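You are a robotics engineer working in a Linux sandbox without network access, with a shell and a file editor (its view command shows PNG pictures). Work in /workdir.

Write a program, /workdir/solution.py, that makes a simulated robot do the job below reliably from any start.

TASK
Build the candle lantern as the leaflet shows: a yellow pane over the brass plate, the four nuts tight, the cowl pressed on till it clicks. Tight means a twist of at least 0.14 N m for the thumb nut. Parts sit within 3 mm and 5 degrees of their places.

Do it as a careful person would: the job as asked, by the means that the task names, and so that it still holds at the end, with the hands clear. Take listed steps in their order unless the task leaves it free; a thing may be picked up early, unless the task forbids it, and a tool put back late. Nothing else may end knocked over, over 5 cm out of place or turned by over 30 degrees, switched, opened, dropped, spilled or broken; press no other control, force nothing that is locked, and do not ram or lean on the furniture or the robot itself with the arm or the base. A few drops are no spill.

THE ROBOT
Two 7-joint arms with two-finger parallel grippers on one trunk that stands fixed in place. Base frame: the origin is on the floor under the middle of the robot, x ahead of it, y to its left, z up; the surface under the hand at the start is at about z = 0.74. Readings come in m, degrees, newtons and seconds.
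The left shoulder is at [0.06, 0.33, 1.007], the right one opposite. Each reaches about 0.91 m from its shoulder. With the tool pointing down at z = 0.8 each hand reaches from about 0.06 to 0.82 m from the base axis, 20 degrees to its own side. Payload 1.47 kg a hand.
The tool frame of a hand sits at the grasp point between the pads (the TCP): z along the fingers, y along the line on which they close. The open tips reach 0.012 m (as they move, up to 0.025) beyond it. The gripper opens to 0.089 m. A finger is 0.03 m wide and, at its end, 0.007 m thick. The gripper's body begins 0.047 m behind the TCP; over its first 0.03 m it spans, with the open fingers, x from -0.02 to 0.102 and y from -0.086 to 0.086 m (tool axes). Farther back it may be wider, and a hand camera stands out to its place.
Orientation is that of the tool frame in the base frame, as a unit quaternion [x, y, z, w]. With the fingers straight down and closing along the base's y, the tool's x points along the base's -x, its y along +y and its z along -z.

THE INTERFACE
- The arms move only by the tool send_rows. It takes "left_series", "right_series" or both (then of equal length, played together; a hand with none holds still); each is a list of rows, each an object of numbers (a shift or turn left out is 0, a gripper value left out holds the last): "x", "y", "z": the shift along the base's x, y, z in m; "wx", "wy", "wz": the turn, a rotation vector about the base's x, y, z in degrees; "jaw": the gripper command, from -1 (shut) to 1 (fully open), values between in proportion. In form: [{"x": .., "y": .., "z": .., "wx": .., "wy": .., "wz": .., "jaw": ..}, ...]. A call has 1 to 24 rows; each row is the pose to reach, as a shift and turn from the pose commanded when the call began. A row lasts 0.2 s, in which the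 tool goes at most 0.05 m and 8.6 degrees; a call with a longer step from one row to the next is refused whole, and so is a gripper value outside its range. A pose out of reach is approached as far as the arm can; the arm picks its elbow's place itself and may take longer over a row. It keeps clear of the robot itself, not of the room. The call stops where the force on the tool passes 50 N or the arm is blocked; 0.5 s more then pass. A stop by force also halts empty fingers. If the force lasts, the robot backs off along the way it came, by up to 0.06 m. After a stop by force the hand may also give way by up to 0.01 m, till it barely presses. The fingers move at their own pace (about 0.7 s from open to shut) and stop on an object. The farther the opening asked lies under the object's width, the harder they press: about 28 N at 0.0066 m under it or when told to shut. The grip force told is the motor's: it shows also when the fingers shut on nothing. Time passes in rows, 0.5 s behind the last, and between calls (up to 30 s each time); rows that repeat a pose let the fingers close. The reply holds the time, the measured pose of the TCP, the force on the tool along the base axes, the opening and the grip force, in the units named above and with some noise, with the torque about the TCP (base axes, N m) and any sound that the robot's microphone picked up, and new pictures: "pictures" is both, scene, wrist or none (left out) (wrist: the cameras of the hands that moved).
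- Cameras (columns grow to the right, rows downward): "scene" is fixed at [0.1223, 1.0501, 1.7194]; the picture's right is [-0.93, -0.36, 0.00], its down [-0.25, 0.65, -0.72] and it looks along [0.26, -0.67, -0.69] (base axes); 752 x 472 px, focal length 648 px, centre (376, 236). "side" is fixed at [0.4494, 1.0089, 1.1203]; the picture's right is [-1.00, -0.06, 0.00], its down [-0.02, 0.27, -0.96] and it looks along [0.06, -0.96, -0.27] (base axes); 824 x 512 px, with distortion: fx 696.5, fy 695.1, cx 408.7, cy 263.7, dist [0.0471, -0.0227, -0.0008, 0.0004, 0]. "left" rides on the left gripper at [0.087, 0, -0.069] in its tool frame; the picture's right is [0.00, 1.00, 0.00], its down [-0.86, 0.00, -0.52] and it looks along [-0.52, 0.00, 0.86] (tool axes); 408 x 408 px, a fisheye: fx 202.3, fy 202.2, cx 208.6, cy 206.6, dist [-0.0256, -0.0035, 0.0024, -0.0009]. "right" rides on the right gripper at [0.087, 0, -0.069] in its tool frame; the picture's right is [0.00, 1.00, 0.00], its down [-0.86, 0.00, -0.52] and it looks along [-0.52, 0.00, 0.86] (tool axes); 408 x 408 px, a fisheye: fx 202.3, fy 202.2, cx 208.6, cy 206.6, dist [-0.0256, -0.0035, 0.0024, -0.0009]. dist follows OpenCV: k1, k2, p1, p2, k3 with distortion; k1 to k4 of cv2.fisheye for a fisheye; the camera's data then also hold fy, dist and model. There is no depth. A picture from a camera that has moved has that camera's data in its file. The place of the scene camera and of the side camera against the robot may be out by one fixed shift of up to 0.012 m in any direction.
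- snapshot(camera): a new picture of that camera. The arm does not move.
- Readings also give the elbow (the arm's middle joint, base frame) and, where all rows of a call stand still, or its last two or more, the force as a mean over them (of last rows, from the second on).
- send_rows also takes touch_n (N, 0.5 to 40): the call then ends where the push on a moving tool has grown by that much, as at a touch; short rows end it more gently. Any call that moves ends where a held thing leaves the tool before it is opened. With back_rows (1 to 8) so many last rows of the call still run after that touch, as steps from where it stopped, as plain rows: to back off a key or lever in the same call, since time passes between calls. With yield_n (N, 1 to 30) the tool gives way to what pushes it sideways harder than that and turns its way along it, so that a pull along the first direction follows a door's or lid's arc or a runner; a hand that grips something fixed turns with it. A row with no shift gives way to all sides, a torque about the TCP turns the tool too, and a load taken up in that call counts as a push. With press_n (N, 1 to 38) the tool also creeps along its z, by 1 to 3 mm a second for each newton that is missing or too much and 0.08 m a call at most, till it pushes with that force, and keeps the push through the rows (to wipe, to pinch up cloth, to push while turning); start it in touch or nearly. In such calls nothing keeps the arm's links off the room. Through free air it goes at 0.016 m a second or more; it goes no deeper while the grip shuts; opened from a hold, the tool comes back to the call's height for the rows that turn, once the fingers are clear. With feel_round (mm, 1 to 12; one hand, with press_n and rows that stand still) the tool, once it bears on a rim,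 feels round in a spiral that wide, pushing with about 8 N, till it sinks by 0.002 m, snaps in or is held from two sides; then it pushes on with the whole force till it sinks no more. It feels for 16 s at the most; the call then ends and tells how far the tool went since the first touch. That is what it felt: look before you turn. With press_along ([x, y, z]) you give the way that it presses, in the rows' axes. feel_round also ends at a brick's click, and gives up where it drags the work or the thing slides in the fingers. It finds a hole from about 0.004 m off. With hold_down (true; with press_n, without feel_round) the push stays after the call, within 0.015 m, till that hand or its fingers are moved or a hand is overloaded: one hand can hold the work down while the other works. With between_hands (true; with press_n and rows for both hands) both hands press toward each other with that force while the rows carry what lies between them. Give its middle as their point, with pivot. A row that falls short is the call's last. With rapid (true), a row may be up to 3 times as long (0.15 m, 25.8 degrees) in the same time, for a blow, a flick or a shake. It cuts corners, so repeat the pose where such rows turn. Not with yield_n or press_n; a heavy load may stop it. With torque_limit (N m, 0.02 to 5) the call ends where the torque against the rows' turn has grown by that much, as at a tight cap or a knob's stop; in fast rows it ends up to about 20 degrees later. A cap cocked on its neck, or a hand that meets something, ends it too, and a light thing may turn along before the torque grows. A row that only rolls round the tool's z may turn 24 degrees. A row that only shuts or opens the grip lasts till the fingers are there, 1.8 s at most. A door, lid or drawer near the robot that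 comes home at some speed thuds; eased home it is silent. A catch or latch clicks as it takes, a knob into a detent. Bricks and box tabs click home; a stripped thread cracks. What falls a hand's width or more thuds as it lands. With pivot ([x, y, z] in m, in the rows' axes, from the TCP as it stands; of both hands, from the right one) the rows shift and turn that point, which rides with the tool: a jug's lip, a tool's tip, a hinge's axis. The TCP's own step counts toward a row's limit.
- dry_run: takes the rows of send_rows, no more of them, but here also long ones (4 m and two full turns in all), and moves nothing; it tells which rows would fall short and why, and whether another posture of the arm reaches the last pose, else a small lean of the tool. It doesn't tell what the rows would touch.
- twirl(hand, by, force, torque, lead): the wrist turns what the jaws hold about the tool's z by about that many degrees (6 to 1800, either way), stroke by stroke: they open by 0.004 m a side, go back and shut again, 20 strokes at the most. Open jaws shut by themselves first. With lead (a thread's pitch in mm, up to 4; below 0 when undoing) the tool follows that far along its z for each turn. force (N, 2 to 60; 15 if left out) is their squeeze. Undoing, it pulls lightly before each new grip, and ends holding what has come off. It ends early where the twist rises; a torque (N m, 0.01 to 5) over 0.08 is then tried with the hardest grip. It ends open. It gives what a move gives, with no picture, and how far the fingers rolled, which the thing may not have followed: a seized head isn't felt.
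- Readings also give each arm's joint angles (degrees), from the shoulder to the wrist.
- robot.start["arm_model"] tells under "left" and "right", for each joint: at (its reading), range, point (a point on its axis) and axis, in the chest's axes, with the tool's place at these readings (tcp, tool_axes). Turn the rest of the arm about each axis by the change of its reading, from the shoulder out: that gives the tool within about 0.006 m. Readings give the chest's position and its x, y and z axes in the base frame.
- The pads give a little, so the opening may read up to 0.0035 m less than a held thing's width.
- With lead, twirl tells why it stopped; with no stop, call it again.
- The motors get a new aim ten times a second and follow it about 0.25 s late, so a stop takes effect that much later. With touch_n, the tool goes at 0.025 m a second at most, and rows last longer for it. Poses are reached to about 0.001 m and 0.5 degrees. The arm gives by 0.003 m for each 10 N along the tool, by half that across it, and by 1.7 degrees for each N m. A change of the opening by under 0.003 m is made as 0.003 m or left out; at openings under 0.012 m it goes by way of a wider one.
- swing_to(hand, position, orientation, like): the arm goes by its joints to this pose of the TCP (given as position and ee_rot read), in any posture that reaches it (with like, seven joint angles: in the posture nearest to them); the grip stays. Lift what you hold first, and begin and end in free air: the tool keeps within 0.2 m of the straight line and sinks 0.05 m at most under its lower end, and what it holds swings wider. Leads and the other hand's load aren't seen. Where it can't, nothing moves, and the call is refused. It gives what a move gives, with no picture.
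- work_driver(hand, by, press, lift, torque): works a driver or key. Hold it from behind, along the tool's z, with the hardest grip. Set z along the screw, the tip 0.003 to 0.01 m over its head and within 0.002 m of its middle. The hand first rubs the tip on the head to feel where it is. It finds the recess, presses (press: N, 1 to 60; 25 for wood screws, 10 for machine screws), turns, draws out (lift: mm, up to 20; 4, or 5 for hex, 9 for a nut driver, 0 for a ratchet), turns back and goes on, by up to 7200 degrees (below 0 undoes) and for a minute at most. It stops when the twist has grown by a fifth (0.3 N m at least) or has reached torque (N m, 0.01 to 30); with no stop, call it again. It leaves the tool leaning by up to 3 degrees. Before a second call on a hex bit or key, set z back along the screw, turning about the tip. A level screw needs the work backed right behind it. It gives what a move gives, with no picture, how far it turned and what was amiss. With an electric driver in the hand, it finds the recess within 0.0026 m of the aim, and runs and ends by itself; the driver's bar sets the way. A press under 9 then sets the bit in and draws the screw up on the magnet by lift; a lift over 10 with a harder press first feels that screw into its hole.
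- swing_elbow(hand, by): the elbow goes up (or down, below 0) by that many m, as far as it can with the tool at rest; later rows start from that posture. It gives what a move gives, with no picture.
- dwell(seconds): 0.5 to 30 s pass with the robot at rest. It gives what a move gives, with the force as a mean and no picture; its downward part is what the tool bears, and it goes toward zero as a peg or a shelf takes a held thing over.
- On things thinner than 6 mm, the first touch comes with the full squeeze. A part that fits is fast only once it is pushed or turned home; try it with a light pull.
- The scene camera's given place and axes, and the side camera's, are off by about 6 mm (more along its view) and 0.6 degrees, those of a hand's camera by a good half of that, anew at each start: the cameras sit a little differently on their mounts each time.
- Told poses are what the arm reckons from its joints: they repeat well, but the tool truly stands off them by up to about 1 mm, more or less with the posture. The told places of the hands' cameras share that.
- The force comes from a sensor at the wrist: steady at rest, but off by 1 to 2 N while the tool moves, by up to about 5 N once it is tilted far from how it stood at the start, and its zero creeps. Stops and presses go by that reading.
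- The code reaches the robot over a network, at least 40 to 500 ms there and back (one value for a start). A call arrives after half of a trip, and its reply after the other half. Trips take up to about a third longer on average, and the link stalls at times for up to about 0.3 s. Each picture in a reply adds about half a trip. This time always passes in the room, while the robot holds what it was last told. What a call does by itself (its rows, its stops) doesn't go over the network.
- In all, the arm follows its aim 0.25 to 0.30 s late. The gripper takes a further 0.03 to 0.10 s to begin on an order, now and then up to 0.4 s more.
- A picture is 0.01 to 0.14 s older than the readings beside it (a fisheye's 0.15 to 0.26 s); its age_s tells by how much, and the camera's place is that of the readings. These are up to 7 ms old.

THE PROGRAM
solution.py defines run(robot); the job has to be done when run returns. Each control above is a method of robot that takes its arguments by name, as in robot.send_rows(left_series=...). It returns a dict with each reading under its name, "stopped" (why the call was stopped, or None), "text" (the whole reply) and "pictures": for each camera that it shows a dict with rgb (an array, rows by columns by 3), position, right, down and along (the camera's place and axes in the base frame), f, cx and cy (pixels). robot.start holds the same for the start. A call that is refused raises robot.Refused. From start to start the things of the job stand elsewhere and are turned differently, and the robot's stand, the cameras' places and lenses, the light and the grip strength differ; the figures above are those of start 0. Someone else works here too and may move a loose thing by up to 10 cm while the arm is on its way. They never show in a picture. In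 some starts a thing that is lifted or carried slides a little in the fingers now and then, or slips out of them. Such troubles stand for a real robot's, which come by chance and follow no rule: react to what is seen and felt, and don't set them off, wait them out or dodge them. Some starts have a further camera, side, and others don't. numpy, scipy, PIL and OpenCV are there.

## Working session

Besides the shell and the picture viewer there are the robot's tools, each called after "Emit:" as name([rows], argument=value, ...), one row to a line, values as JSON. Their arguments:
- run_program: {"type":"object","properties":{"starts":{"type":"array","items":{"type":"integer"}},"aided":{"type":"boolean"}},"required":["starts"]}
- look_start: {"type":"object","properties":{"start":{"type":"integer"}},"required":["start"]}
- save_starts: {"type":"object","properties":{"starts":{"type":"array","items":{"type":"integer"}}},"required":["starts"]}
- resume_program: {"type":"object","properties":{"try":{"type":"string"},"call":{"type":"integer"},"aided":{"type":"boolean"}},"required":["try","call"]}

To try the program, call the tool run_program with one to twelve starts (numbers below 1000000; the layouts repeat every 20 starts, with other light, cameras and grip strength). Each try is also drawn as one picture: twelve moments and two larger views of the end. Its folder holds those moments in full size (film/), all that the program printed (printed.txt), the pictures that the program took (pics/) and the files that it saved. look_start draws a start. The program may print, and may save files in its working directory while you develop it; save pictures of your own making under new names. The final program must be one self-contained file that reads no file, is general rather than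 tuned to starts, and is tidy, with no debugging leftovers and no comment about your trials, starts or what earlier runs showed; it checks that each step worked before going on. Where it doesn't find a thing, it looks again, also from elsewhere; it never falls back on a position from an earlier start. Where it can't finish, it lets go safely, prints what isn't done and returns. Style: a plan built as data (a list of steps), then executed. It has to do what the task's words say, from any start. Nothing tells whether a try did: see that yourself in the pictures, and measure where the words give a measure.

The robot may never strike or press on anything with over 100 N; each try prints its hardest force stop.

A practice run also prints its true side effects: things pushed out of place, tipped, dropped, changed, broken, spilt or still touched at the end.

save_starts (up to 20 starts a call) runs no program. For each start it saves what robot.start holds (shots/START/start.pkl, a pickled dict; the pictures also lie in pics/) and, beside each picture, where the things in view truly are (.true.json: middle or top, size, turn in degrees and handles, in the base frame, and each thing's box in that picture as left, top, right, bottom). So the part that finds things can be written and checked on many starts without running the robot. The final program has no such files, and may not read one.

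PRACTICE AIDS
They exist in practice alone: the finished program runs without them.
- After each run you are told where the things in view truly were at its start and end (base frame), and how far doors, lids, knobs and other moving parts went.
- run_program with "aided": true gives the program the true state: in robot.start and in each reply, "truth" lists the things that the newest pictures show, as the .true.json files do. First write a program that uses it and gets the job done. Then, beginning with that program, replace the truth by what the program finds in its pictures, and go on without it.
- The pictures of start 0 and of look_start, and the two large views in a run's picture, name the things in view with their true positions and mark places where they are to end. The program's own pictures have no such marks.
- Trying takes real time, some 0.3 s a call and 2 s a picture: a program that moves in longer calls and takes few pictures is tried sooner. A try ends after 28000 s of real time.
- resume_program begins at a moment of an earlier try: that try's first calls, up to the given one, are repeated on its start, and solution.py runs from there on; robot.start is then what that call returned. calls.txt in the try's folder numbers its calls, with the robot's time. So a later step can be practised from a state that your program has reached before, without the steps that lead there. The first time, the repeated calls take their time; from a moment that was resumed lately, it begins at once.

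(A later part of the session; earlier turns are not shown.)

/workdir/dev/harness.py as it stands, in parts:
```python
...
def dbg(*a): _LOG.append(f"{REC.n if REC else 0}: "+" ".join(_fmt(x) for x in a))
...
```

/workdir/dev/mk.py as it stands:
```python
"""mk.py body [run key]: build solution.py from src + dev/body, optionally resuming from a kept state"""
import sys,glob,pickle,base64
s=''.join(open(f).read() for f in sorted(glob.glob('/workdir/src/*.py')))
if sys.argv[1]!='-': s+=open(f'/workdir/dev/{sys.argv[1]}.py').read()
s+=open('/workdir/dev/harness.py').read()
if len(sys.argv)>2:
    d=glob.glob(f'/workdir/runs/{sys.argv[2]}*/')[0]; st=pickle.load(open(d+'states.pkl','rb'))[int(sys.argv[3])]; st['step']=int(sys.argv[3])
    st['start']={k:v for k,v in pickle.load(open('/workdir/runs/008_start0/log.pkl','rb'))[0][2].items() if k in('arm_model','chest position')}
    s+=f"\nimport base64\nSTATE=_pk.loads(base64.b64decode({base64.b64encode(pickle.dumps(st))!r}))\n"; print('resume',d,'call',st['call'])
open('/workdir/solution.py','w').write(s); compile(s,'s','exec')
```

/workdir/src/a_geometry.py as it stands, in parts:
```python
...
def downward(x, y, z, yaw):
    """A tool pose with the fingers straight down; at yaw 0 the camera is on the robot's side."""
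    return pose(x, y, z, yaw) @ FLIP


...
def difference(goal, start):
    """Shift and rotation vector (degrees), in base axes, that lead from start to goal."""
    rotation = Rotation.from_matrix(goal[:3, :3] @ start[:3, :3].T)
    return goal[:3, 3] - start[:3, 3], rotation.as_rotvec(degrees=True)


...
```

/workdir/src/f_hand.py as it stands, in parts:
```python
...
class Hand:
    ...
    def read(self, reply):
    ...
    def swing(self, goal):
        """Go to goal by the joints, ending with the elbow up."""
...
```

View /workdir/dev/a.png

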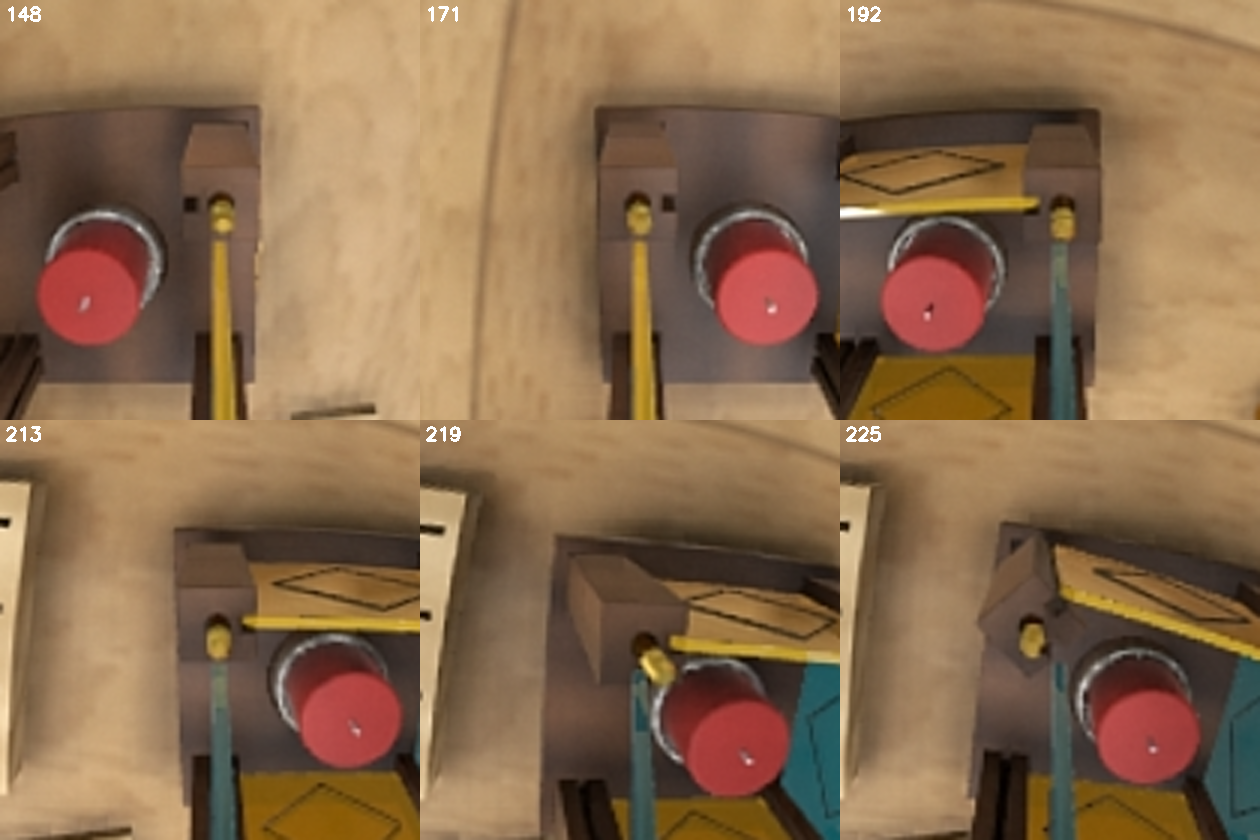

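```bash
cd /workdir && cat > dev/run2.py <<'E'

def run(robot):
    h=Hand(robot,'left'); G=downward(0.5,0.3,0.96,170); h.swing(G); cmd=np.zeros(6)
    def go(tag,*pts,**kw):
        nonlocal cmd
        rows=[dict(zip(("x","y","z","wx","wy","wz"),((np.r_[p,np.zeros(6-len(p))]-cmd)*[1e-3,1e-3,1e-3,1,1,1]).tolist())) for p in pts]
        h.read(robot.send_rows(left_series=rows,**kw)); cmd=np.r_[pts[-1],np.zeros(6-len(pts[-1]))]
        s,r=difference(h.tool,G); dbg(tag,cmd[:3],(s*1000-cmd[:3]).round(1),(r-cmd[3:]).round(1),h.joints)
    for i in range(3): go('hold',(0,0,0),(0,0,0))
    for i in range(5): go('updown10',(0,0,10),(0,0,0),(0,0,0))
    for i in range(4): go('updown3',(0,0,3),(0,0,0),(0,0,0))
    for i in range(1,9): go('down1',(0,0,-i))
    for i in range(1,9): go('x.3',(0.3*i,0,-8))
    for i in range(1,7): go('y.3',(2.4,0.3*i,-8))
    for i in range(1,5): go('down4slow',*[(2.4,1.8,-8-4*i+k) for k in (3,2,1,0)],touch_n=3)
    for i in range(1,7): go('rot.2',(2.4,1.8,-24,0.2*i,0,0))
E
python dev/mk.py run2
```

```text
(no output)
```

Emit:
run_program(starts=[0])

```text
start 0: the program ran to its end; ended at 49 s after 45 calls; force stops 0; side effects: none; picture: runs/010_start0/film.png
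truly, at the start (base frame, m): lantern base middle [0.506, 0.211, 0.802], turned -80.0 degrees; candle dish middle [0.318, 0.106, 0.748], turned 151.0 degrees; stub candle middle [0.363, 0.032, 0.762], turned 137.0 degrees; grooved post middle [0.336, 0.442, 0.795], turned -72.0 degrees; yellow pane middle [0.452, 0.389, 0.791], turned -94.0 degrees; grooved post middle [0.352, 0.395, 0.795], turned 108.0 degrees; teal pane middle [0.487, 0.387, 0.791], turned -94.0 degrees; grooved post middle [0.367, 0.347, 0.795], turned 18.0 degrees; yellow pane middle [0.557, 0.382, 0.791], turned -94.0 degrees; grooved post middle [0.383, 0.3, 0.795], turned -72.0 degrees; teal pane middle [0.522, 0.384, 0.791], turned -94.0 degrees; top frame middle [0.596, -0.027, 0.745], turned -164.0 degrees; copper hood middle [0.346, -0.211, 0.765], turned 93.0 degrees; thumb nut middle [0.564, -0.146, 0.747], turned 83.0 degrees; thumb nut middle [0.56, -0.218, 0.747], turned -64.0 degrees; thumb nut middle [0.451, 0.039, 0.747], turned -175.0 degrees
truly, at the end (base frame, m): lantern base middle [0.506, 0.211, 0.802], turned -80.0 degrees; candle dish middle [0.318, 0.106, 0.748], turned 151.0 degrees; stub candle middle [0.363, 0.032, 0.762], turned 137.0 degrees; grooved post middle [0.336, 0.442, 0.795], turned -72.0 degrees; yellow pane middle [0.452, 0.389, 0.791], turned -94.0 degrees; grooved post middle [0.352, 0.395, 0.795], turned 108.0 degrees; teal pane middle [0.487, 0.387, 0.791], turned -94.0 degrees; grooved post middle [0.367, 0.347, 0.795], turned 18.0 degrees; yellow pane middle [0.557, 0.382, 0.791], turned -94.0 degrees; grooved post middle [0.383, 0.3, 0.795], turned -72.0 degrees; teal pane middle [0.522, 0.384, 0.791], turned -94.0 degrees; top frame middle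 [0.596, -0.027, 0.745], turned -164.0 degrees; copper hood middle [0.346, -0.211, 0.765], turned 93.0 degrees; thumb nut middle [0.564, -0.146, 0.747], turned 83.0 degrees; thumb nut middle [0.56, -0.218, 0.747], turned -64.0 degrees; thumb nut middle [0.451, 0.039, 0.747], turned -175.0 degrees
calls 45 real 15 cpu 0
```

```bash
cd /workdir && cat runs/010*/dbg.txt
```

```text
2: hold [0. 0. 0.] [0.  0.1 0.3] [ 0.2 -0.1  0.1] [-0.8, -5.0, 4.6, 123.7, 0.2, 61.1, -6.2]
3: hold [0. 0. 0.] [0.  0.1 0.3] [ 0.2 -0.1  0.1] [-0.8, -5.0, 4.6, 123.7, 0.2, 61.1, -6.2]
4: hold [0. 0. 0.] [0.  0.1 0.3] [ 0.2 -0.1  0.1] [-0.8, -5.0, 4.6, 123.7, 0.2, 61.1, -6.2]
5: updown10 [0. 0. 0.] [-0.1  0.3 -0.1] [0.  0.1 0.1] [-0.8, -4.9, 4.5, 123.6, 0.4, 61.3, -6.4]
6: updown10 [0. 0. 0.] [-0.1  0.2  0.6] [0.  0.1 0.1] [-0.8, -4.9, 4.5, 123.5, 0.4, 61.5, -6.4]
7: updown10 [0. 0. 0.] [-0.1  0.2  0.2] [0.  0.1 0.1] [-0.8, -4.9, 4.5, 123.5, 0.4, 61.4, -6.4]
8: updown10 [0. 0. 0.] [-0.3 -0.3 -0.2] [0. 0. 0.] [-0.7, -4.9, 4.5, 123.6, 0.4, 61.3, -6.4]
9: updown10 [0. 0. 0.] [-0.6 -0.3  0.2] [0.  0.1 0.1] [-0.7, -5.0, 4.5, 123.6, 0.4, 61.4, -6.3]
10: updown3 [0. 0. 0.] [0.2 0.3 0.1] [0.  0.1 0.1] [-0.7, -4.8, 4.5, 123.4, 0.4, 61.4, -6.4]
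11: updown3 [0. 0. 0.] [0.  0.3 0.3] [0.  0.1 0.1] [-0.7, -4.8, 4.5, 123.5, 0.4, 61.4, -6.4]
12: updown3 [0. 0. 0.] [0.2 0.3 0.2] [0.  0.1 0.1] [-0.7, -4.8, 4.5, 123.4, 0.4, 61.4, -6.4]
13: updown3 [0. 0. 0.] [0.  0.4 0.3] [0.  0.1 0.1] [-0.7, -4.8, 4.5, 123.5, 0.4, 61.4, -6.4]
14: down1 [ 0.  0. -1.] [0.1 0.5 0.5] [0.  0.1 0.1] [-0.7, -4.8, 4.5, 123.6, 0.4, 61.3, -6.4]
15: down1 [ 0.  0. -2.] [0.3 0.4 0.5] [0.  0.1 0.1] [-0.7, -4.7, 4.5, 123.7, 0.4, 61.1, -6.4]
16: down1 [ 0.  0. -3.] [0.1 0.5 0.2] [0.  0.1 0.1] [-0.7, -4.7, 4.5, 123.8, 0.4, 60.9, -6.4]
17: down1 [ 0.  0. -4.] [0.1 0.3 0.2] [0.  0.1 0.1] [-0.7, -4.6, 4.5, 124.0, 0.4, 60.7, -6.4]
18: down1 [ 0.  0. -5.] [-0.1  0.4  0.1] [0.  0.1 0.1] [-0.7, -4.6, 4.5, 124.1, 0.4, 60.6, -6.4]
19: down1 [ 0.  0. -6.] [-0.2  0.4 -0. ] [0.  0.1 0.1] [-0.7, -4.5, 4.5, 124.2, 0.4, 60.4, -6.4]
20: down1 [ 0.  0. -7.] [ 0.   0.4 -0.1] [0.  0.1 0.1] [-0.7, -4.5, 4.5, 124.3, 0.4, 60.2, -6.4]
21: down1 [ 0.  0. -8.] [-0.1  0.3 -0.2] [0.  0.1 0.1] [-0.7, -4.4, 4.5, 124.5, 0.4, 60.0, -6.4]
22: x.3 [ 0.3  0.  -8. ] [-0.4  0.3 -0.2] [0.  0.1 0.1] [-0.7, -4.4, 4.5, 124.5, 0.4, 60.0, -6.4]
23: x.3 [ 0.6  0.  -8. ] [ 0.3 -0.2 -0.1] [0.  0.1 0.1] [-0.7, -4.2, 4.5, 124.2, 0.4, 60.1, -6.3]
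24: x.3 [ 0.9  0.  -8. ] [ 0.1 -0.2  0.1] [0.  0.1 0.1] [-0.7, -4.2, 4.5, 124.2, 0.4, 60.0, -6.3]
25: x.3 [ 1.2  0.  -8. ] [-0.2 -0.2 -0. ] [0.  0.1 0.1] [-0.7, -4.2, 4.5, 124.2, 0.4, 60.0, -6.3]
26: x.3 [ 1.5  0.  -8. ] [-0.5 -0.2 -0. ] [0.  0.1 0.1] [-0.7, -4.2, 4.5, 124.2, 0.4, 60.0, -6.3]
27: x.3 [ 1.8  0.  -8. ] [ 0.3  0.3 -0.1] [0.  0.1 0.1] [-0.7, -4.0, 4.5, 124.0, 0.4, 60.1, -6.4]
28: x.3 [ 2.1  0.  -8. ] [ 0.1  0.2 -0. ] [0.  0.1 0.1] [-0.7, -4.0, 4.5, 124.0, 0.4, 60.1, -6.4]
29: x.3 [ 2.4  0.  -8. ] [-0.2  0.2 -0. ] [0.  0.1 0.1] [-0.7, -4.0, 4.5, 124.0, 0.4, 60.1, -6.4]
30: y.3 [ 2.4  0.3 -8. ] [-0.2 -0.1 -0. ] [0.  0.1 0.1] [-0.7, -4.0, 4.5, 124.0, 0.4, 60.1, -6.4]
31: y.3 [ 2.4  0.6 -8. ] [-0.2 -0.4 -0. ] [0.  0.1 0.1] [-0.7, -4.0, 4.5, 124.0, 0.4, 60.1, -6.4]
32: y.3 [ 2.4  0.9 -8. ] [-0.2 -0.7 -0. ] [0.  0.1 0.1] [-0.7, -4.0, 4.5, 124.0, 0.4, 60.1, -6.4]
33: y.3 [ 2.4  1.2 -8. ] [ 0.3  0.3 -0.4] [0.  0.1 0.1] [-0.8, -3.9, 4.4, 123.9, 0.3, 60.1, -6.5]
34: y.3 [ 2.4  1.5 -8. ] [ 0.2 -0.1 -0.4] [0.  0.1 0.1] [-0.8, -3.9, 4.4, 123.9, 0.3, 60.1, -6.5]
35: y.3 [ 2.4  1.8 -8. ] [ 0.2 -0.4 -0.4] [0.  0.1 0.1] [-0.8, -3.9, 4.4, 123.9, 0.3, 60.1, -6.5]
36: down4slow [  2.4   1.8 -12. ] [ 0.6 -0.3 -0.2] [0.  0.1 0.1] [-0.8, -3.6, 4.4, 124.3, 0.3, 59.4, -6.5]
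37: down4slow [  2.4   1.8 -16. ] [ 0.6 -0.1  0.1] [0.  0.1 0.1] [-0.8, -3.4, 4.4, 124.6, 0.3, 58.8, -6.5]
38: down4slow [  2.4   1.8 -20. ] [ 0.4 -0.1 -0. ] [0.  0.1 0.1] [-0.8, -3.1, 4.4, 125.1, 0.3, 58.1, -6.5]
39: down4slow [  2.4   1.8 -24. ] [ 0.6  0.  -0.3] [0.  0.1 0.1] [-0.8, -2.8, 4.4, 125.5, 0.3, 57.4, -6.5]
40: rot.2 [  2.4   1.8 -24. ] [ 0.6 -0.1 -0.2] [-0.2  0.1  0.1] [-0.8, -2.8, 4.4, 125.5, 0.3, 57.4, -6.5]
41: rot.2 [  2.4   1.8 -24. ] [ 0.7 -0.2  0. ] [0.1 0.2 0. ] [-0.7, -2.7, 4.5, 125.3, -0.3, 57.6, -6.0]
42: rot.2 [  2.4   1.8 -24. ] [ 0.7 -0.1 -0.2] [-0.1  0.2  0.1] [-0.7, -2.7, 4.5, 125.3, -0.3, 57.6, -6.0]
43: rot.2 [  2.4   1.8 -24. ] [ 0.7 -0.1 -0.1] [-0.3  0.2  0.1] [-0.7, -2.7, 4.5, 125.3, -0.3, 57.6, -6.0]
44: rot.2 [  2.4   1.8 -24. ] [-0.3 -0.2 -0.6] [ 0.1 -0.1  0.1] [-0.6, -3.0, 4.7, 125.7, -1.0, 57.3, -5.3]
45: rot.2 [  2.4   1.8 -24. ] [-0.2  0.  -0.5] [-0.1 -0.1  0.1] [-0.6, -3.0, 4.7, 125.7, -1.0, 57.3, -5.3]
```

```bash
cd /workdir; wc -l src/*.py dev/*.py; cat src/a_geometry.py src/b_shapes.py
```

```text
   92 src/a_geometry.py
  128 src/b_shapes.py
  139 src/c_parts.py
  225 src/d_vision.py
  122 src/f_hand.py
  261 src/g_bench.py
   31 src/h_plan.py
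   44 dev/dim.py
   40 dev/eng.py
   28 dev/explib.py
   44 dev/harness.py
   11 dev/lay.py
    9 dev/lay2.py
   10 dev/mk.py
   45 dev/parts0.py
   12 dev/run0.py
   13 dev/run1.py
   16 dev/run2.py
    4 dev/show.py
   10 dev/t1.py
   25 dev/t10.py
   11 dev/t11.py
   65 dev/t2.py
   14 dev/t3.py
   10 dev/t4.py
   12 dev/t5.py
   16 dev/t6.py
    6 dev/t7.py
   33 dev/t8.py
    7 dev/t9.py
    9 dev/v1.py
 1492 total
import itertools
import math
from dataclasses import dataclass, field

import cv2
import numpy as np
from scipy import ndimage
from scipy.spatial.transform import Rotation

# ---------------------------------------------------------------------------
# Poses: 4 x 4 matrices, lengths in metres, angles in degrees
# ---------------------------------------------------------------------------

MM = 0.001
UP = np.array([0.0, 0.0, 1.0])
FLIP = np.diag([-1.0, 1.0, -1.0, 1.0])


def pose(x=0.0, y=0.0, z=0.0, yaw=0.0):
    c, s = math.cos(math.radians(yaw)), math.sin(math.radians(yaw))
    return np.array([[c, -s, 0, x], [s, c, 0, y], [0, 0, 1, z], [0, 0, 0, 1.0]])


def downward(x, y, z, yaw):
    """A tool pose with the fingers straight down; at yaw 0 the camera is on the robot's side."""
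    return pose(x, y, z, yaw) @ FLIP


def compose(rotation, position):
    matrix = np.eye(4)
    matrix[:3, :3], matrix[:3, 3] = rotation, position
    return matrix


def turn(vector):
    """The pose that only turns, by a rotation vector in degrees."""
    return compose(Rotation.from_rotvec(vector, degrees=True).as_matrix(), 0.0)


def inverse(matrix):
    return np.linalg.inv(matrix)


def apply(matrix, points):
    return np.asarray(points) @ matrix[:3, :3].T + matrix[:3, 3]


def shifted(matrix, x=0.0, y=0.0, z=0.0):
    return pose(x, y, z) @ matrix


def at_height(matrix, z):
    return shifted(matrix, z=z - matrix[2, 3])


def yaw_of(matrix):
    return math.degrees(math.atan2(-matrix[0, 1], matrix[1, 1]))


def tilt_of(matrix):
    return math.degrees(math.acos(min(1.0, max(-1.0, matrix[2, 2]))))


def wrap(angle, period=360.0):
    return (angle + period / 2) % period - period / 2


def difference(goal, start):
    """Shift and rotation vector (degrees), in base axes, that lead from start to goal."""
    rotation = Rotation.from_matrix(goal[:3, :3] @ start[:3, :3].T)
    return goal[:3, 3] - start[:3, 3], rotation.as_rotvec(degrees=True)


def nudged(matrix, step):
    """The pose after a step (shift, rotation vector in radians) along its own axes."""
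    return matrix @ compose(Rotation.from_rotvec(step[3:]).as_matrix(), step[:3])


def offset_from(reference, matrix):
    """The inverse of nudged."""
    local = inverse(reference) @ matrix
    return np.r_[local[:3, 3], Rotation.from_matrix(local[:3, :3]).as_rotvec()]


def unit(vectors):
    return vectors / np.maximum(np.linalg.norm(vectors, axis=-1, keepdims=True), 1e-12)


def apart(a, b):
    """The distance between two poses, seen from above."""
    return float(np.linalg.norm(a[:2, 3] - b[:2, 3]))


# ---------------------------------------------------------------------------
# Shapes: convex solids (for hiding and clearance) and the edges that a camera sees
# ---------------------------------------------------------------------------

TABLE, WOOD, BRASS, TIN, WAX, COPPER, BLACK, YELLOW, TEAL, HOLE, PALE, THREAD, GREY, ROBOT = range(14)


def rectangle(half_x, half_y, x=0.0, y=0.0):
    return np.array([[x + half_x, y + half_y], [x - half_x, y + half_y],
                     [x - half_x, y - half_y], [x + half_x, y - half_y]])


def polygon(radius, x=0.0, y=0.0, sides=20):
    angles = np.arange(sides) * 2 * np.pi / sides
    return np.c_[x + radius * np.cos(angles), y + radius * np.sin(angles)]


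class Shape:
    """A rigid thing in its own frame, whose origin is the middle of its foot."""

    def __init__(self):
        self.solids, self.lines, self.rings, self.drums = [], [], [], []

    def solid(self, material, low, z0, z1, high=None, smooth=False):
        """A convex solid between the outline low at z0 and the outline high at z1."""
        a = np.c_[low, np.full(len(low), z0)]
        b = np.c_[low if high is None else high, np.full(len(low), z1)]
        sides = unit(np.cross(np.roll(a, -1, 0) - a, b - a))
        normals = np.vstack([UP, -UP, sides])
        offsets = np.r_[z1, -z0, (sides * a).sum(1)]
        faces = np.round((normals + 1) * 2) @ [1, 5, 25]
        if smooth:
            faces[2:] = 125
        corners = np.vstack([a, b])
        middle = corners.mean(0)
        radius = np.linalg.norm(corners - middle, axis=1).max()
        self.solids.append((material, normals, offsets, faces, middle, radius, corners))
        return self

    def outline(self, points, z):
        loop = np.c_[points, np.full(len(points), z)]
        self.lines += list(zip(loop, np.roll(loop, -1, 0)))
        return self

    def cage(self, low, z0, z1, high=None):
        high = low if high is None else high
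        self.lines += [(np.r_[a, z0], np.r_[b, z1]) for a, b in zip(low, high)]
        return self.outline(low, z0).outline(high, z1)

    def block(self, material, low, z0, z1, high=None):
        return self.solid(material, low, z0, z1, high).cage(low, z0, z1, high)

    def ring(self, radius, z, x=0.0, y=0.0):
        self.rings.append((x, y, z, radius))
        return self

    def drum(self, material, radius, z0, z1, x=0.0, y=0.0, rims=True):
        self.solid(material, polygon(radius, x, y, 24 if radius > 5 * MM else 10), z0, z1, smooth=True)
        self.drums.append((x, y, z0, z1, radius))
        return self.ring(radius, z0, x, y).ring(radius, z1, x, y) if rims else self

    def add(self, other, place):
        """Take in another shape, which stands upright at place."""
        rotation, shift = place[:3, :3], place[:3, 3]
        for material, normals, offsets, faces, middle, radius, corners in other.solids:
            normals = normals @ rotation.T
            self.solids.append((material, normals, offsets + normals @ shift, faces,
                                apply(place, middle), radius, apply(place, corners)))
        self.lines += [(apply(place, a), apply(place, b)) for a, b in other.lines]
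        self.rings += [(*apply(place, ring[:3]), ring[3]) for ring in other.rings]
        self.drums += [(*apply(place, (x, y, z0)), z1 + shift[2], radius) for x, y, z0, z1, radius in other.drums]
        return self

    def distance(self, points):
        """Roughly how far points are outside the shape."""
        return np.min([(points @ normals.T - offsets).max(1) for _, normals, offsets, *_ in self.solids], 0)

    def corners(self):
        return np.vstack([solid[6] for solid in self.solids])

    def edge_points(self, eye, step):
        """Points along all edges for a camera at eye, their directions, and the edge that each is on."""
        lines = list(self.lines)
        for x, y, z0, z1, radius in self.drums:
            distance = math.hypot(eye[0] - x, eye[1] - y)
            if distance > 1.2 * radius:
                for sign in (1, -1):
                    angle = math.atan2(eye[1] - y, eye[0] - x) + sign * math.acos(radius / distance)
                    foot = [x + radius * math.cos(angle), y + radius * math.sin(angle)]
                    lines.append((np.r_[foot, z0], np.r_[foot, z1]))
        points, directions = [], []
        for a, b in lines:
            count = max(1, round(math.dist(a, b) / step))
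            points.append(a + np.outer((np.arange(count) + 0.5) / count, b - a))
            directions.append(np.tile(unit(b - a), (count, 1)))
        for x, y, z, radius in self.rings:
            count = 6 * max(2, round(radius / step))
            for spokes in np.split(np.c_[polygon(1.0, sides=count), np.zeros(count)], 6):
                points.append([x, y, z] + radius * spokes)
                directions.append(np.cross(UP, spokes))
        labels = np.repeat(np.arange(len(points)), [len(edge) for edge in points])
        return np.vstack(points), np.vstack(directions), labels


def cast(scene, eye, rays):
    """Distance, material and face of what each ray meets first; scene lists (shape, pose)."""
    depth = np.full(len(rays), np.inf)
    material = np.full(len(rays), TABLE)
    face = np.zeros(len(rays))
    for shape, place in scene:
        origin, local = apply(inverse(place), eye), rays @ place[:3, :3]
        for kind, normals, offsets, faces, middle, radius, _ in shape.solids:
            to_middle = middle - origin
            along = local @ to_middle
            near = np.flatnonzero((to_middle @ to_middle - along ** 2 < radius ** 2) & (along > -radius))
            if not len(near):
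                continue
            slope = local[near] @ normals.T
            slope[np.abs(slope) < 1e-9] = 1e-9
            reach = (offsets - normals @ origin) / slope
            entries = np.where(slope < 0, reach, -np.inf)
            entry = entries.max(1)
            hit = (entry < np.where(slope > 0, reach, np.inf).min(1)) & (entry > 0) & (entry < depth[near])
            index = near[hit]
            depth[index], material[index], face[index] = entry[hit], kind, faces[entries[hit].argmax(1)]
    return depth, material, face
```

```bash
cd /workdir; cat src/c_parts.py src/d_vision.py
```

```text
# ---------------------------------------------------------------------------
# The kit and the gripper
# ---------------------------------------------------------------------------

TABLE_HEIGHT = 0.74
HALF, PLATE_TOP, ROD, ROD_TOP = 62 * MM, 16 * MM, 46 * MM, 123 * MM
POST_LENGTH, PANE_HEIGHT, FRAME_THICKNESS = 90 * MM, 86 * MM, 10 * MM
CORNERS = [(ROD, ROD), (-ROD, ROD), (-ROD, -ROD), (ROD, -ROD)]
FILM = 0.05 * MM


def square(half, x=0.0, y=0.0):
    return rectangle(half, half, x, y)


def base_shape():
    shape = Shape().block(WOOD, square(HALF), 0, PLATE_TOP)
    for x, y in CORNERS:
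        shape.drum(BRASS, 2.05 * MM, PLATE_TOP, 111 * MM, x, y, rims=False)
        shape.drum(THREAD, 2.45 * MM, 111 * MM, ROD_TOP - MM, x, y)
    return shape


def post_shape():
    """The grooves are in the faces towards +x and +y."""
    h, w, d = 10 * MM, 2.22 * MM, 6 * MM
    shape = Shape()
    for x0, x1, y0, y1 in [(-h, d, -h, d), (d, h, -h, -w), (d, h, w, h), (-h, -w, d, h), (w, d, d, h)]:
        shape.solid(WOOD, rectangle((x1 - x0) / 2, (y1 - y0) / 2, (x0 + x1) / 2, (y0 + y1) / 2), 0, POST_LENGTH)
    section = [(h, h), (w, h), (w, d), (-w, d), (-w, h), (-h, h), (-h, -h), (h, -h), (h, -w), (d, -w), (d, w), (h, w)]
    shape.cage(np.array(section), 0, POST_LENGTH)
    return shape.solid(HOLE, polygon(3.1 * MM), -FILM, POST_LENGTH + FILM).ring(3.1 * MM, POST_LENGTH)


def pane_shape(colour):
    chamfer = 3 * MM
    wide, narrow = rectangle(39.4 * MM, 1.4 * MM), rectangle(39.4 * MM - chamfer, 1.4 * MM)
    shape = Shape().block(colour, narrow, 0, chamfer, wide).block(colour, wide, PANE_HEIGHT - chamfer, PANE_HEIGHT, narrow)
    shape.lines += [(np.r_[corner, chamfer], np.r_[corner, PANE_HEIGHT - chamfer]) for corner in wide]
    return shape.solid(colour, wide, chamfer, PANE_HEIGHT - chamfer)


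def frame_shape():
    window, shape = 32 * MM, Shape()
    for middle in ((HALF + window) / 2, -(HALF + window) / 2):
        shape.solid(WOOD, rectangle((HALF - window) / 2, HALF, middle, 0), 0, FRAME_THICKNESS)
        shape.solid(WOOD, rectangle(window, (HALF - window) / 2, 0, middle), 0, FRAME_THICKNESS)
    for x, y in CORNERS:
        hole = square(3.35 * MM, x, y)
        shape.solid(HOLE, hole, 0, FRAME_THICKNESS + FILM).outline(hole, FRAME_THICKNESS)
    return shape.cage(square(HALF), 0, FRAME_THICKNESS).cage(square(window), 0, FRAME_THICKNESS)


def nut_shape():
    shape = Shape().drum(BRASS, 7 * MM, 0, 4 * MM).drum(BRASS, 11 * MM, 4 * MM, 14 * MM)
    return shape.solid(HOLE, polygon(2.5 * MM), -FILM, 14 * MM + FILM).ring(2.5 * MM, 14 * MM)


def hood_shape():
    shape = Shape().block(COPPER, square(30.5 * MM), 0, 5 * MM).block(COPPER, square(35 * MM), 5 * MM, 8.3 * MM)
    shape.block(COPPER, square(35 * MM), 8.3 * MM, 30 * MM, square(13 * MM))
    return shape.drum(COPPER, 11.8 * MM, 30 * MM, 49.3 * MM)


def cowl_shape():
    shape = Shape().drum(BLACK, 15 * MM, 0, 8.3 * MM).drum(BLACK, 17.7 * MM, 8.3 * MM, 18 * MM)
    return shape.solid(BLACK, polygon(17.7 * MM), 18 * MM, 24 * MM, polygon(3 * MM), smooth=True)


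def dish_shape():
    shape = Shape().drum(TIN, 23 * MM, 0.7 * MM, 16 * MM)
    return shape.solid(GREY, polygon(20 * MM, sides=32), 3 * MM, 16 * MM + FILM).ring(20 * MM, 16 * MM)


def candle_shape():
    return Shape().drum(WAX, 18.6 * MM, 2.4 * MM, 44.5 * MM)


def tip_reach(gap):
    """How far the fingertips stand beyond the TCP at this opening."""
    return float(np.interp(gap, [0, 0.022, 0.036, 0.049, 0.067, 0.078, 0.089],
                           [0.0247, 0.0253, 0.0246, 0.023, 0.0194, 0.0163, 0.0125]))


def gripper_shape(gap):
    """The fingers with their links, the body and the camera, in the tool frame."""
    tip = tip_reach(gap)
    shape = Shape()
    for side in (1, -1):
        def slab(half_x, inner, outer):
            return rectangle(half_x, (outer - inner) / 2, 0, side * ((gap + inner + outer) / 2))

        shape.solid(ROBOT, slab(0.016, 0.0, 0.0075), tip - 0.04, tip)
        shape.solid(ROBOT, slab(0.016, 0.003, 0.012), tip - 0.05, tip - 0.009)
        shape.solid(ROBOT, slab(0.02, 0.004, 0.052 - 0.12 * gap), -0.08, -0.035)
        shape.solid(ROBOT, slab(0.02, 0.004, 0.05), -0.04, tip - 0.038, slab(0.018, 0.004, 0.02))
    shape.solid(ROBOT, rectangle(0.04, 0.05), -0.075, -0.045, rectangle(0.022, 0.05))
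    shape.solid(ROBOT, rectangle(0.04, 0.05), -0.25, -0.075)
    shape.solid(ROBOT, rectangle(0.02, 0.018, 0.086), -0.25, -0.05)
    return shape.solid(ROBOT, rectangle(0.075, 0.03), -0.25, -0.09)


@dataclass(eq=False)
class Kind:
    """A sort of part, and how it is gripped from above."""
    name: str
    shape: Shape
    period: float           # the turn about the upright after which it is the same again; 0 if it is round
    width: float = 0.0      # between the pads
    tips: float = 0.0       # the fingertips' height above its foot
    room: float = 16 * MM   # how much wider the fingers open to pass it
    headings: tuple = tuple(range(0, 360, 15))
    offsets: tuple = (0.0,)

    def __post_init__(self):
        self.height = self.shape.corners()[:, 2].max()

    def grips(self, lean=0.0):
        """Poses of the tool in the part's frame."""
        tips = self.tips + 0.015 * abs(math.sin(math.radians(lean)))
        return [pose(yaw=heading) @ downward(0, offset, tips, 0) @ turn([0, lean, 0]) @ pose(z=-tip_reach(self.width))
                for heading in self.headings for offset in self.offsets]


SIDES = (0, 90, 180, 270)
BASE = Kind("base", base_shape(), 90, 4.5 * MM, 85 * MM, 24 * MM, (45, 135, 225, 315), (ROD * 2 ** 0.5, -ROD * 2 ** 0.5))
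DISH = Kind("dish", dish_shape(), 0, 46 * MM, 6 * MM, 16 * MM)
CANDLE = Kind("candle", candle_shape(), 0, 38 * MM, 17 * MM, 16 * MM)
POST = Kind("post", post_shape(), 360, 20 * MM, 52 * MM, 14 * MM, SIDES)
YELLOW_PANE = Kind("yellow pane", pane_shape(YELLOW), 180, 3 * MM, 50 * MM, 14 * MM, (0, 180))
TEAL_PANE = Kind("teal pane", pane_shape(TEAL), 180, 3 * MM, 50 * MM, 14 * MM, (0, 180))
FRAME = Kind("frame", frame_shape(), 90, 30 * MM, 1.5 * MM, 16 * MM, SIDES, (47 * MM, -47 * MM))
NUT = Kind("nut", nut_shape(), 0, 22 * MM, 3.5 * MM, 16 * MM)
HOOD = Kind("hood", hood_shape(), 90, 24 * MM, 33 * MM, 16 * MM)
COWL = Kind("cowl", cowl_shape(), 0, 36 * MM, 5 * MM, 16 * MM)
POST_RACK = Kind("post rack", Shape().block(PALE, rectangle(102 * MM, 18.5 * MM), 0, 10 * MM), 180)
PANE_RACK = Kind("pane rack", Shape().block(PALE, rectangle(44.5 * MM, 68 * MM), 0, 20 * MM), 180)

# ---------------------------------------------------------------------------
# Pictures of the hand cameras, and fitting shapes to their edges
# ---------------------------------------------------------------------------

COLOURS = np.array([[205, 165, 115], [100, 68, 50], [165, 125, 30], [205, 200, 190], [185, 45, 40],
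                    [190, 100, 55], [50, 52, 55], [200, 150, 22], [45, 115, 120], [35, 22, 12],
                    [185, 160, 110], [205, 175, 70], [150, 146, 140], [40, 38, 36]], float)
TABLE_AREA = ((0.2, -0.52), (0.82, 0.62))
FIELD_OF_VIEW = 63.0
POINT_NOISE, EDGE_NOISE = 0.35, 0.2     # pixels: of each point, and shared by the points of one edge


class Unknown:
    """A pose to be estimated, with what is known about it beforehand."""

    def __init__(self, value, shift, angle):
        self.value = value.copy()
        self.expect(shift, angle)

    def expect(self, shift, angle):
        """Take the present value as the prior, with these spreads (m, degrees) on its own axes."""
        spread = np.r_[np.broadcast_to(shift, 3), np.radians(np.broadcast_to(angle, 3))]
        self.prior, self.weight = self.value.copy(), np.diag(spread ** -2.0)


class Body(Unknown):
    """A shape that rests in the base frame or, if held, in the tool frame."""

    def __init__(self, shape, value, shift, angle, held=False):
        super().__init__(value, shift, angle)
        self.shape, self.held = shape, held
        self.support, self.count = 0.0, 0

    def place(self, view):
        return view.tool @ view.slack.value @ self.value if self.held else self.value


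class View:
    """One picture of a hand camera, with the tool's pose and the camera's mount on it."""

    def __init__(self, picture, tool, mount, gap):
        self.rgb = np.array(picture["rgb"], np.float32)
        self.tool, self.mount, self.gap = tool, mount, gap
        self.slack = Unknown(np.eye(4), 0.4 * MM, 0.08)
        self.focal = np.array([picture["f"], picture.get("fy", picture["f"])])
        self.centre = np.array([picture["cx"], picture["cy"]])
        self.angles = np.linspace(0, 1.6, 3201)
        self.radii = self.angles * (1 + sum(k * self.angles ** (2 * i + 2) for i, k in enumerate(picture["dist"])))
        self.rgb *= self.balance()

    def balance(self):
        """The gain for each colour that gives the table its usual colour."""
        pixels = np.mgrid[8:self.rgb.shape[1]:6, 8:self.rgb.shape[0]:6].reshape(2, -1).T
        rays = self.rays(pixels)
        spots = self.eye + rays * ((TABLE_HEIGHT - self.eye[2]) / np.minimum(rays[:, 2], -1e-3))[:, None]
        red, green, blue = (self.rgb[pixels[:, 1], pixels[:, 0]] + 1.0).T
        wood = (self.inside(pixels) & np.all((spots[:, :2] > TABLE_AREA[0]) & (spots[:, :2] < TABLE_AREA[1]), 1)
                & (abs(green / red - 0.8) < 0.11) & (abs(blue / red - 0.54) < 0.2) & (red > 90))
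        if wood.sum() < 30:
            return 1.0
        wood &= red >= np.median(red[wood])
        return COLOURS[TABLE] / np.median(np.c_[red, green, blue][wood], 0)

    @property
    def camera(self):
        return self.tool @ self.slack.value @ self.mount.value

    @property
    def eye(self):
        return self.camera[:3, 3]

    def project(self, points):
        local = apply(inverse(self.camera), points)
        sideways = np.maximum(np.hypot(local[..., 0], local[..., 1]), 1e-9)
        radius = np.interp(np.arctan2(sideways, local[..., 2]), self.angles, self.radii)
        return self.centre + self.focal * local[..., :2] * (radius / sideways)[..., None]

    def rays(self, pixels):
        flat = (pixels - self.centre) / self.focal
        radius = np.maximum(np.linalg.norm(flat, axis=-1, keepdims=True), 1e-9)
        angle = np.interp(radius, self.radii, self.angles)
        return np.concatenate([flat / radius * np.sin(angle), np.cos(angle)], -1) @ self.camera[:3, :3].T

    def inside(self, pixels, margin=5):
        size = np.array(self.rgb.shape[1::-1])
        limit = np.interp(math.radians(FIELD_OF_VIEW), self.angles, self.radii)
        return (np.all((pixels > margin) & (pixels < size - 1 - margin), -1)
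                & (np.linalg.norm((pixels - self.centre) / self.focal, axis=-1) < limit))

    def colours(self, pixels, image=None, order=cv2.INTER_CUBIC):
        """The picture's values at pixels, an array of rows by columns by 2."""
        image = self.rgb if image is None else image
        return cv2.remap(image, np.ascontiguousarray(pixels, np.float32), None, order)

    def gripper(self):
        return gripper_shape(self.gap), self.tool @ self.slack.value


class Edges:
    """The edge points of one body that one view shows, with the step in colour expected there."""

    def __init__(self, view, body, scene):
        self.view, self.body = view, body
        place, eye = body.place(view), view.eye
        step = 2.0 * math.dist(eye, apply(place, body.shape.corners().mean(0))) / view.focal[0]
        self.points, self.directions, labels = body.shape.edge_points(apply(inverse(place), eye), step)
        world, pixels, normals = self.locate()
        distance = np.linalg.norm(world - eye, axis=1)
        seen = view.inside(pixels) & (cast(scene, eye, (world - eye) / distance[:, None])[0] > distance - 1.2 * MM)
        probes = pixels[seen, None] + np.array([-2.2, -0.5, 0.5, 2.2])[:, None] * normals[seen, None]
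        _, material, face = cast(scene, eye, view.rays(probes.reshape(-1, 2)))
        material, face = material.reshape(-1, 4), (face + 200 * material).reshape(-1, 4)
        plain = (material[:, 0] == material[:, 1]) & (material[:, 2] == material[:, 3])
        border = material[:, 1] != material[:, 2]
        crease = (face[:, 0] == face[:, 1]) & (face[:, 2] == face[:, 3]) & (face[:, 1] != face[:, 2])
        keep = plain & (border | crease) & (material != ROBOT).all(1)
        self.points, self.directions = self.points[seen][keep], self.directions[seen][keep]
        self.border = border[keep]
        labels = labels[seen][keep]
        self.weight = 1.0 / (POINT_NOISE ** 2 + EDGE_NOISE ** 2 * np.bincount(labels)[labels])
        self.materials = material[keep, 1:3]

    def locate(self):
        place = self.body.place(self.view)
        world = apply(place, self.points)
        pixels = self.view.project(world)
        along = unit(self.view.project(world + 1e-4 * self.directions @ place[:3, :3].T) - pixels)
        return world, pixels, np.c_[-along[:, 1], along[:, 0]]

    def strengths(self, pixels, normals, offsets):
        """How much the picture looks like the expected edge at these offsets (px) across it."""
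        line = pixels[:, None] + offsets[:, None] * normals[:, None]
        rise = self.view.colours(line + 0.6 * normals[:, None]) - self.view.colours(line - 0.6 * normals[:, None])
        size = np.linalg.norm(rise, axis=2)
        before, after = (np.where((material == TABLE)[:, None, None], self.view.colours(line + side * normals[:, None]),
                                  COLOURS[material][:, None]) for material, side in zip(self.materials.T, (-2.0, 2.0)))
        agreeing = (rise * unit(after - before)).sum(2)
        return np.where(self.border[:, None], 0.7 * np.maximum(agreeing, 0.0) + 0.3 * size, size)

    def measure(self, reach):
        """Look up to reach pixels across each edge point for the edge in the picture."""
        _, pixels, self.normals = self.locate()
        offsets = np.arange(-reach - 0.5, reach + 0.51, 0.5)
        strength = self.strengths(pixels, self.normals, offsets)
        inner = strength[:, 1:-1]
        peaks = (inner >= strength[:, :-2]) & (inner > strength[:, 2:])
        rating = peaks * inner * np.exp(-0.5 * (offsets[1:-1] / reach) ** 2)
        best, rows = rating.argmax(1) + 1, np.arange(len(pixels))
        before, peak, after = (strength[rows, best + i] for i in (-1, 0, 1))
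        fine = np.clip(0.5 * (after - before) / np.maximum(2 * peak - before - after, 1e-6), -0.5, 0.5)
        self.found = pixels + (offsets[best] + 0.5 * fine)[:, None] * self.normals
        clarity = np.clip((peak - 5.0) / 25.0, 0.0, 1.0) * (rating.max(1) > 0)
        self.trust = clarity * np.where(self.border, 1.0, 0.3)

    def linearise(self):
        """The misfits (px), and how they change with a step of the body, the tool and the mount."""
        view = self.view
        world = apply(self.body.place(view), self.points)
        pixels = view.project(world)
        misfit = ((self.found - pixels) * self.normals).sum(1)
        slope = np.stack([((view.project(world + 1e-5 * axis) - pixels) * self.normals).sum(1) * 1e5
                          for axis in np.eye(3)], 1)

        def through(frame):
            local = slope @ frame[:3, :3]
            return np.c_[local, np.cross(apply(inverse(frame), world), local)]

        terms = [(self.body, through(self.body.place(view))), (view.mount, -through(view.camera))]
        if not self.body.held:
            terms.append((view.slack, -through(view.tool @ view.slack.value)))
        return misfit, terms


def edges_of(view, bodies, others=()):
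    scene = [(body.shape, body.place(view)) for body in bodies] + list(others) + [view.gripper()]
    return [edges for edges in (Edges(view, body, scene) for body in bodies) if len(edges.points)]


def likeness(view, body, others):
    """The body's edges that the picture shows just where they would be, less those that it does not."""
    edges = Edges(view, body, [(body.shape, body.place(view)), view.gripper(), *others])
    if not len(edges.points):
        return 0.0
    _, pixels, normals = edges.locate()
    strength = edges.strengths(pixels, normals, np.array([-0.7, 0.0, 0.7])).max(1)
    return float(edges.weight @ (np.clip((strength - 3.0) / 20.0, 0.0, 1.0) - 0.4)) * EDGE_NOISE ** 2


def fit(sights, extra=(), others=(), reaches=(4.0, 2.5, 1.5, 1.0)):
    """Move the bodies of sights, a list of (view, bodies), and the extra unknowns to fit the pictures.

    Returns the covariance of each unknown. Each body is told which share of its edges was found.
    """
    bodies = list(dict.fromkeys(body for _, seen in sights for body in seen))
    unknowns = bodies + list(extra)
    slot = {unknown: slice(6 * i, 6 * i + 6) for i, unknown in enumerate(unknowns)}
    for reach in reaches:
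        groups = [edges for view, seen in sights for edges in edges_of(view, seen, others)]
        for edges in groups:
            edges.measure(reach)
        for scale in (0.7 * reach, 0.45 * reach, 0.35 * reach):
            matrix, pull = np.zeros((6 * len(unknowns),) * 2), np.zeros(6 * len(unknowns))
            for unknown, where in slot.items():
                matrix[where, where] = unknown.weight
                pull[where] = -unknown.weight @ offset_from(unknown.prior, unknown.value)
            for edges in groups:
                misfit, terms = edges.linearise()
                weight = edges.weight * edges.trust / (1 + (misfit / scale) ** 2)
                terms = [(slot[unknown], jacobian) for unknown, jacobian in terms if unknown in slot]
                for where, jacobian in terms:
                    pull[where] += jacobian.T @ (weight * misfit)
                    for where_too, jacobian_too in terms:
                        matrix[where, where_too] += jacobian.T @ (weight[:, None] * jacobian_too)
            step = np.linalg.solve(matrix, pull)
            for unknown, where in slot.items():
                unknown.value = nudged(unknown.value, step[where])
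    for body in bodies:
        found = [((np.abs(edges.linearise()[0]) < 0.8) & (edges.trust > 0.15))[edges.border]
                 for edges in groups if edges.body is body]
        found = np.concatenate(found + [np.zeros(0)])
        body.count, body.support = len(found), float(found.sum() / max(len(found), 1))
    covariance = np.linalg.inv(matrix)
    return {unknown: covariance[where, where] for unknown, where in slot.items()}
```

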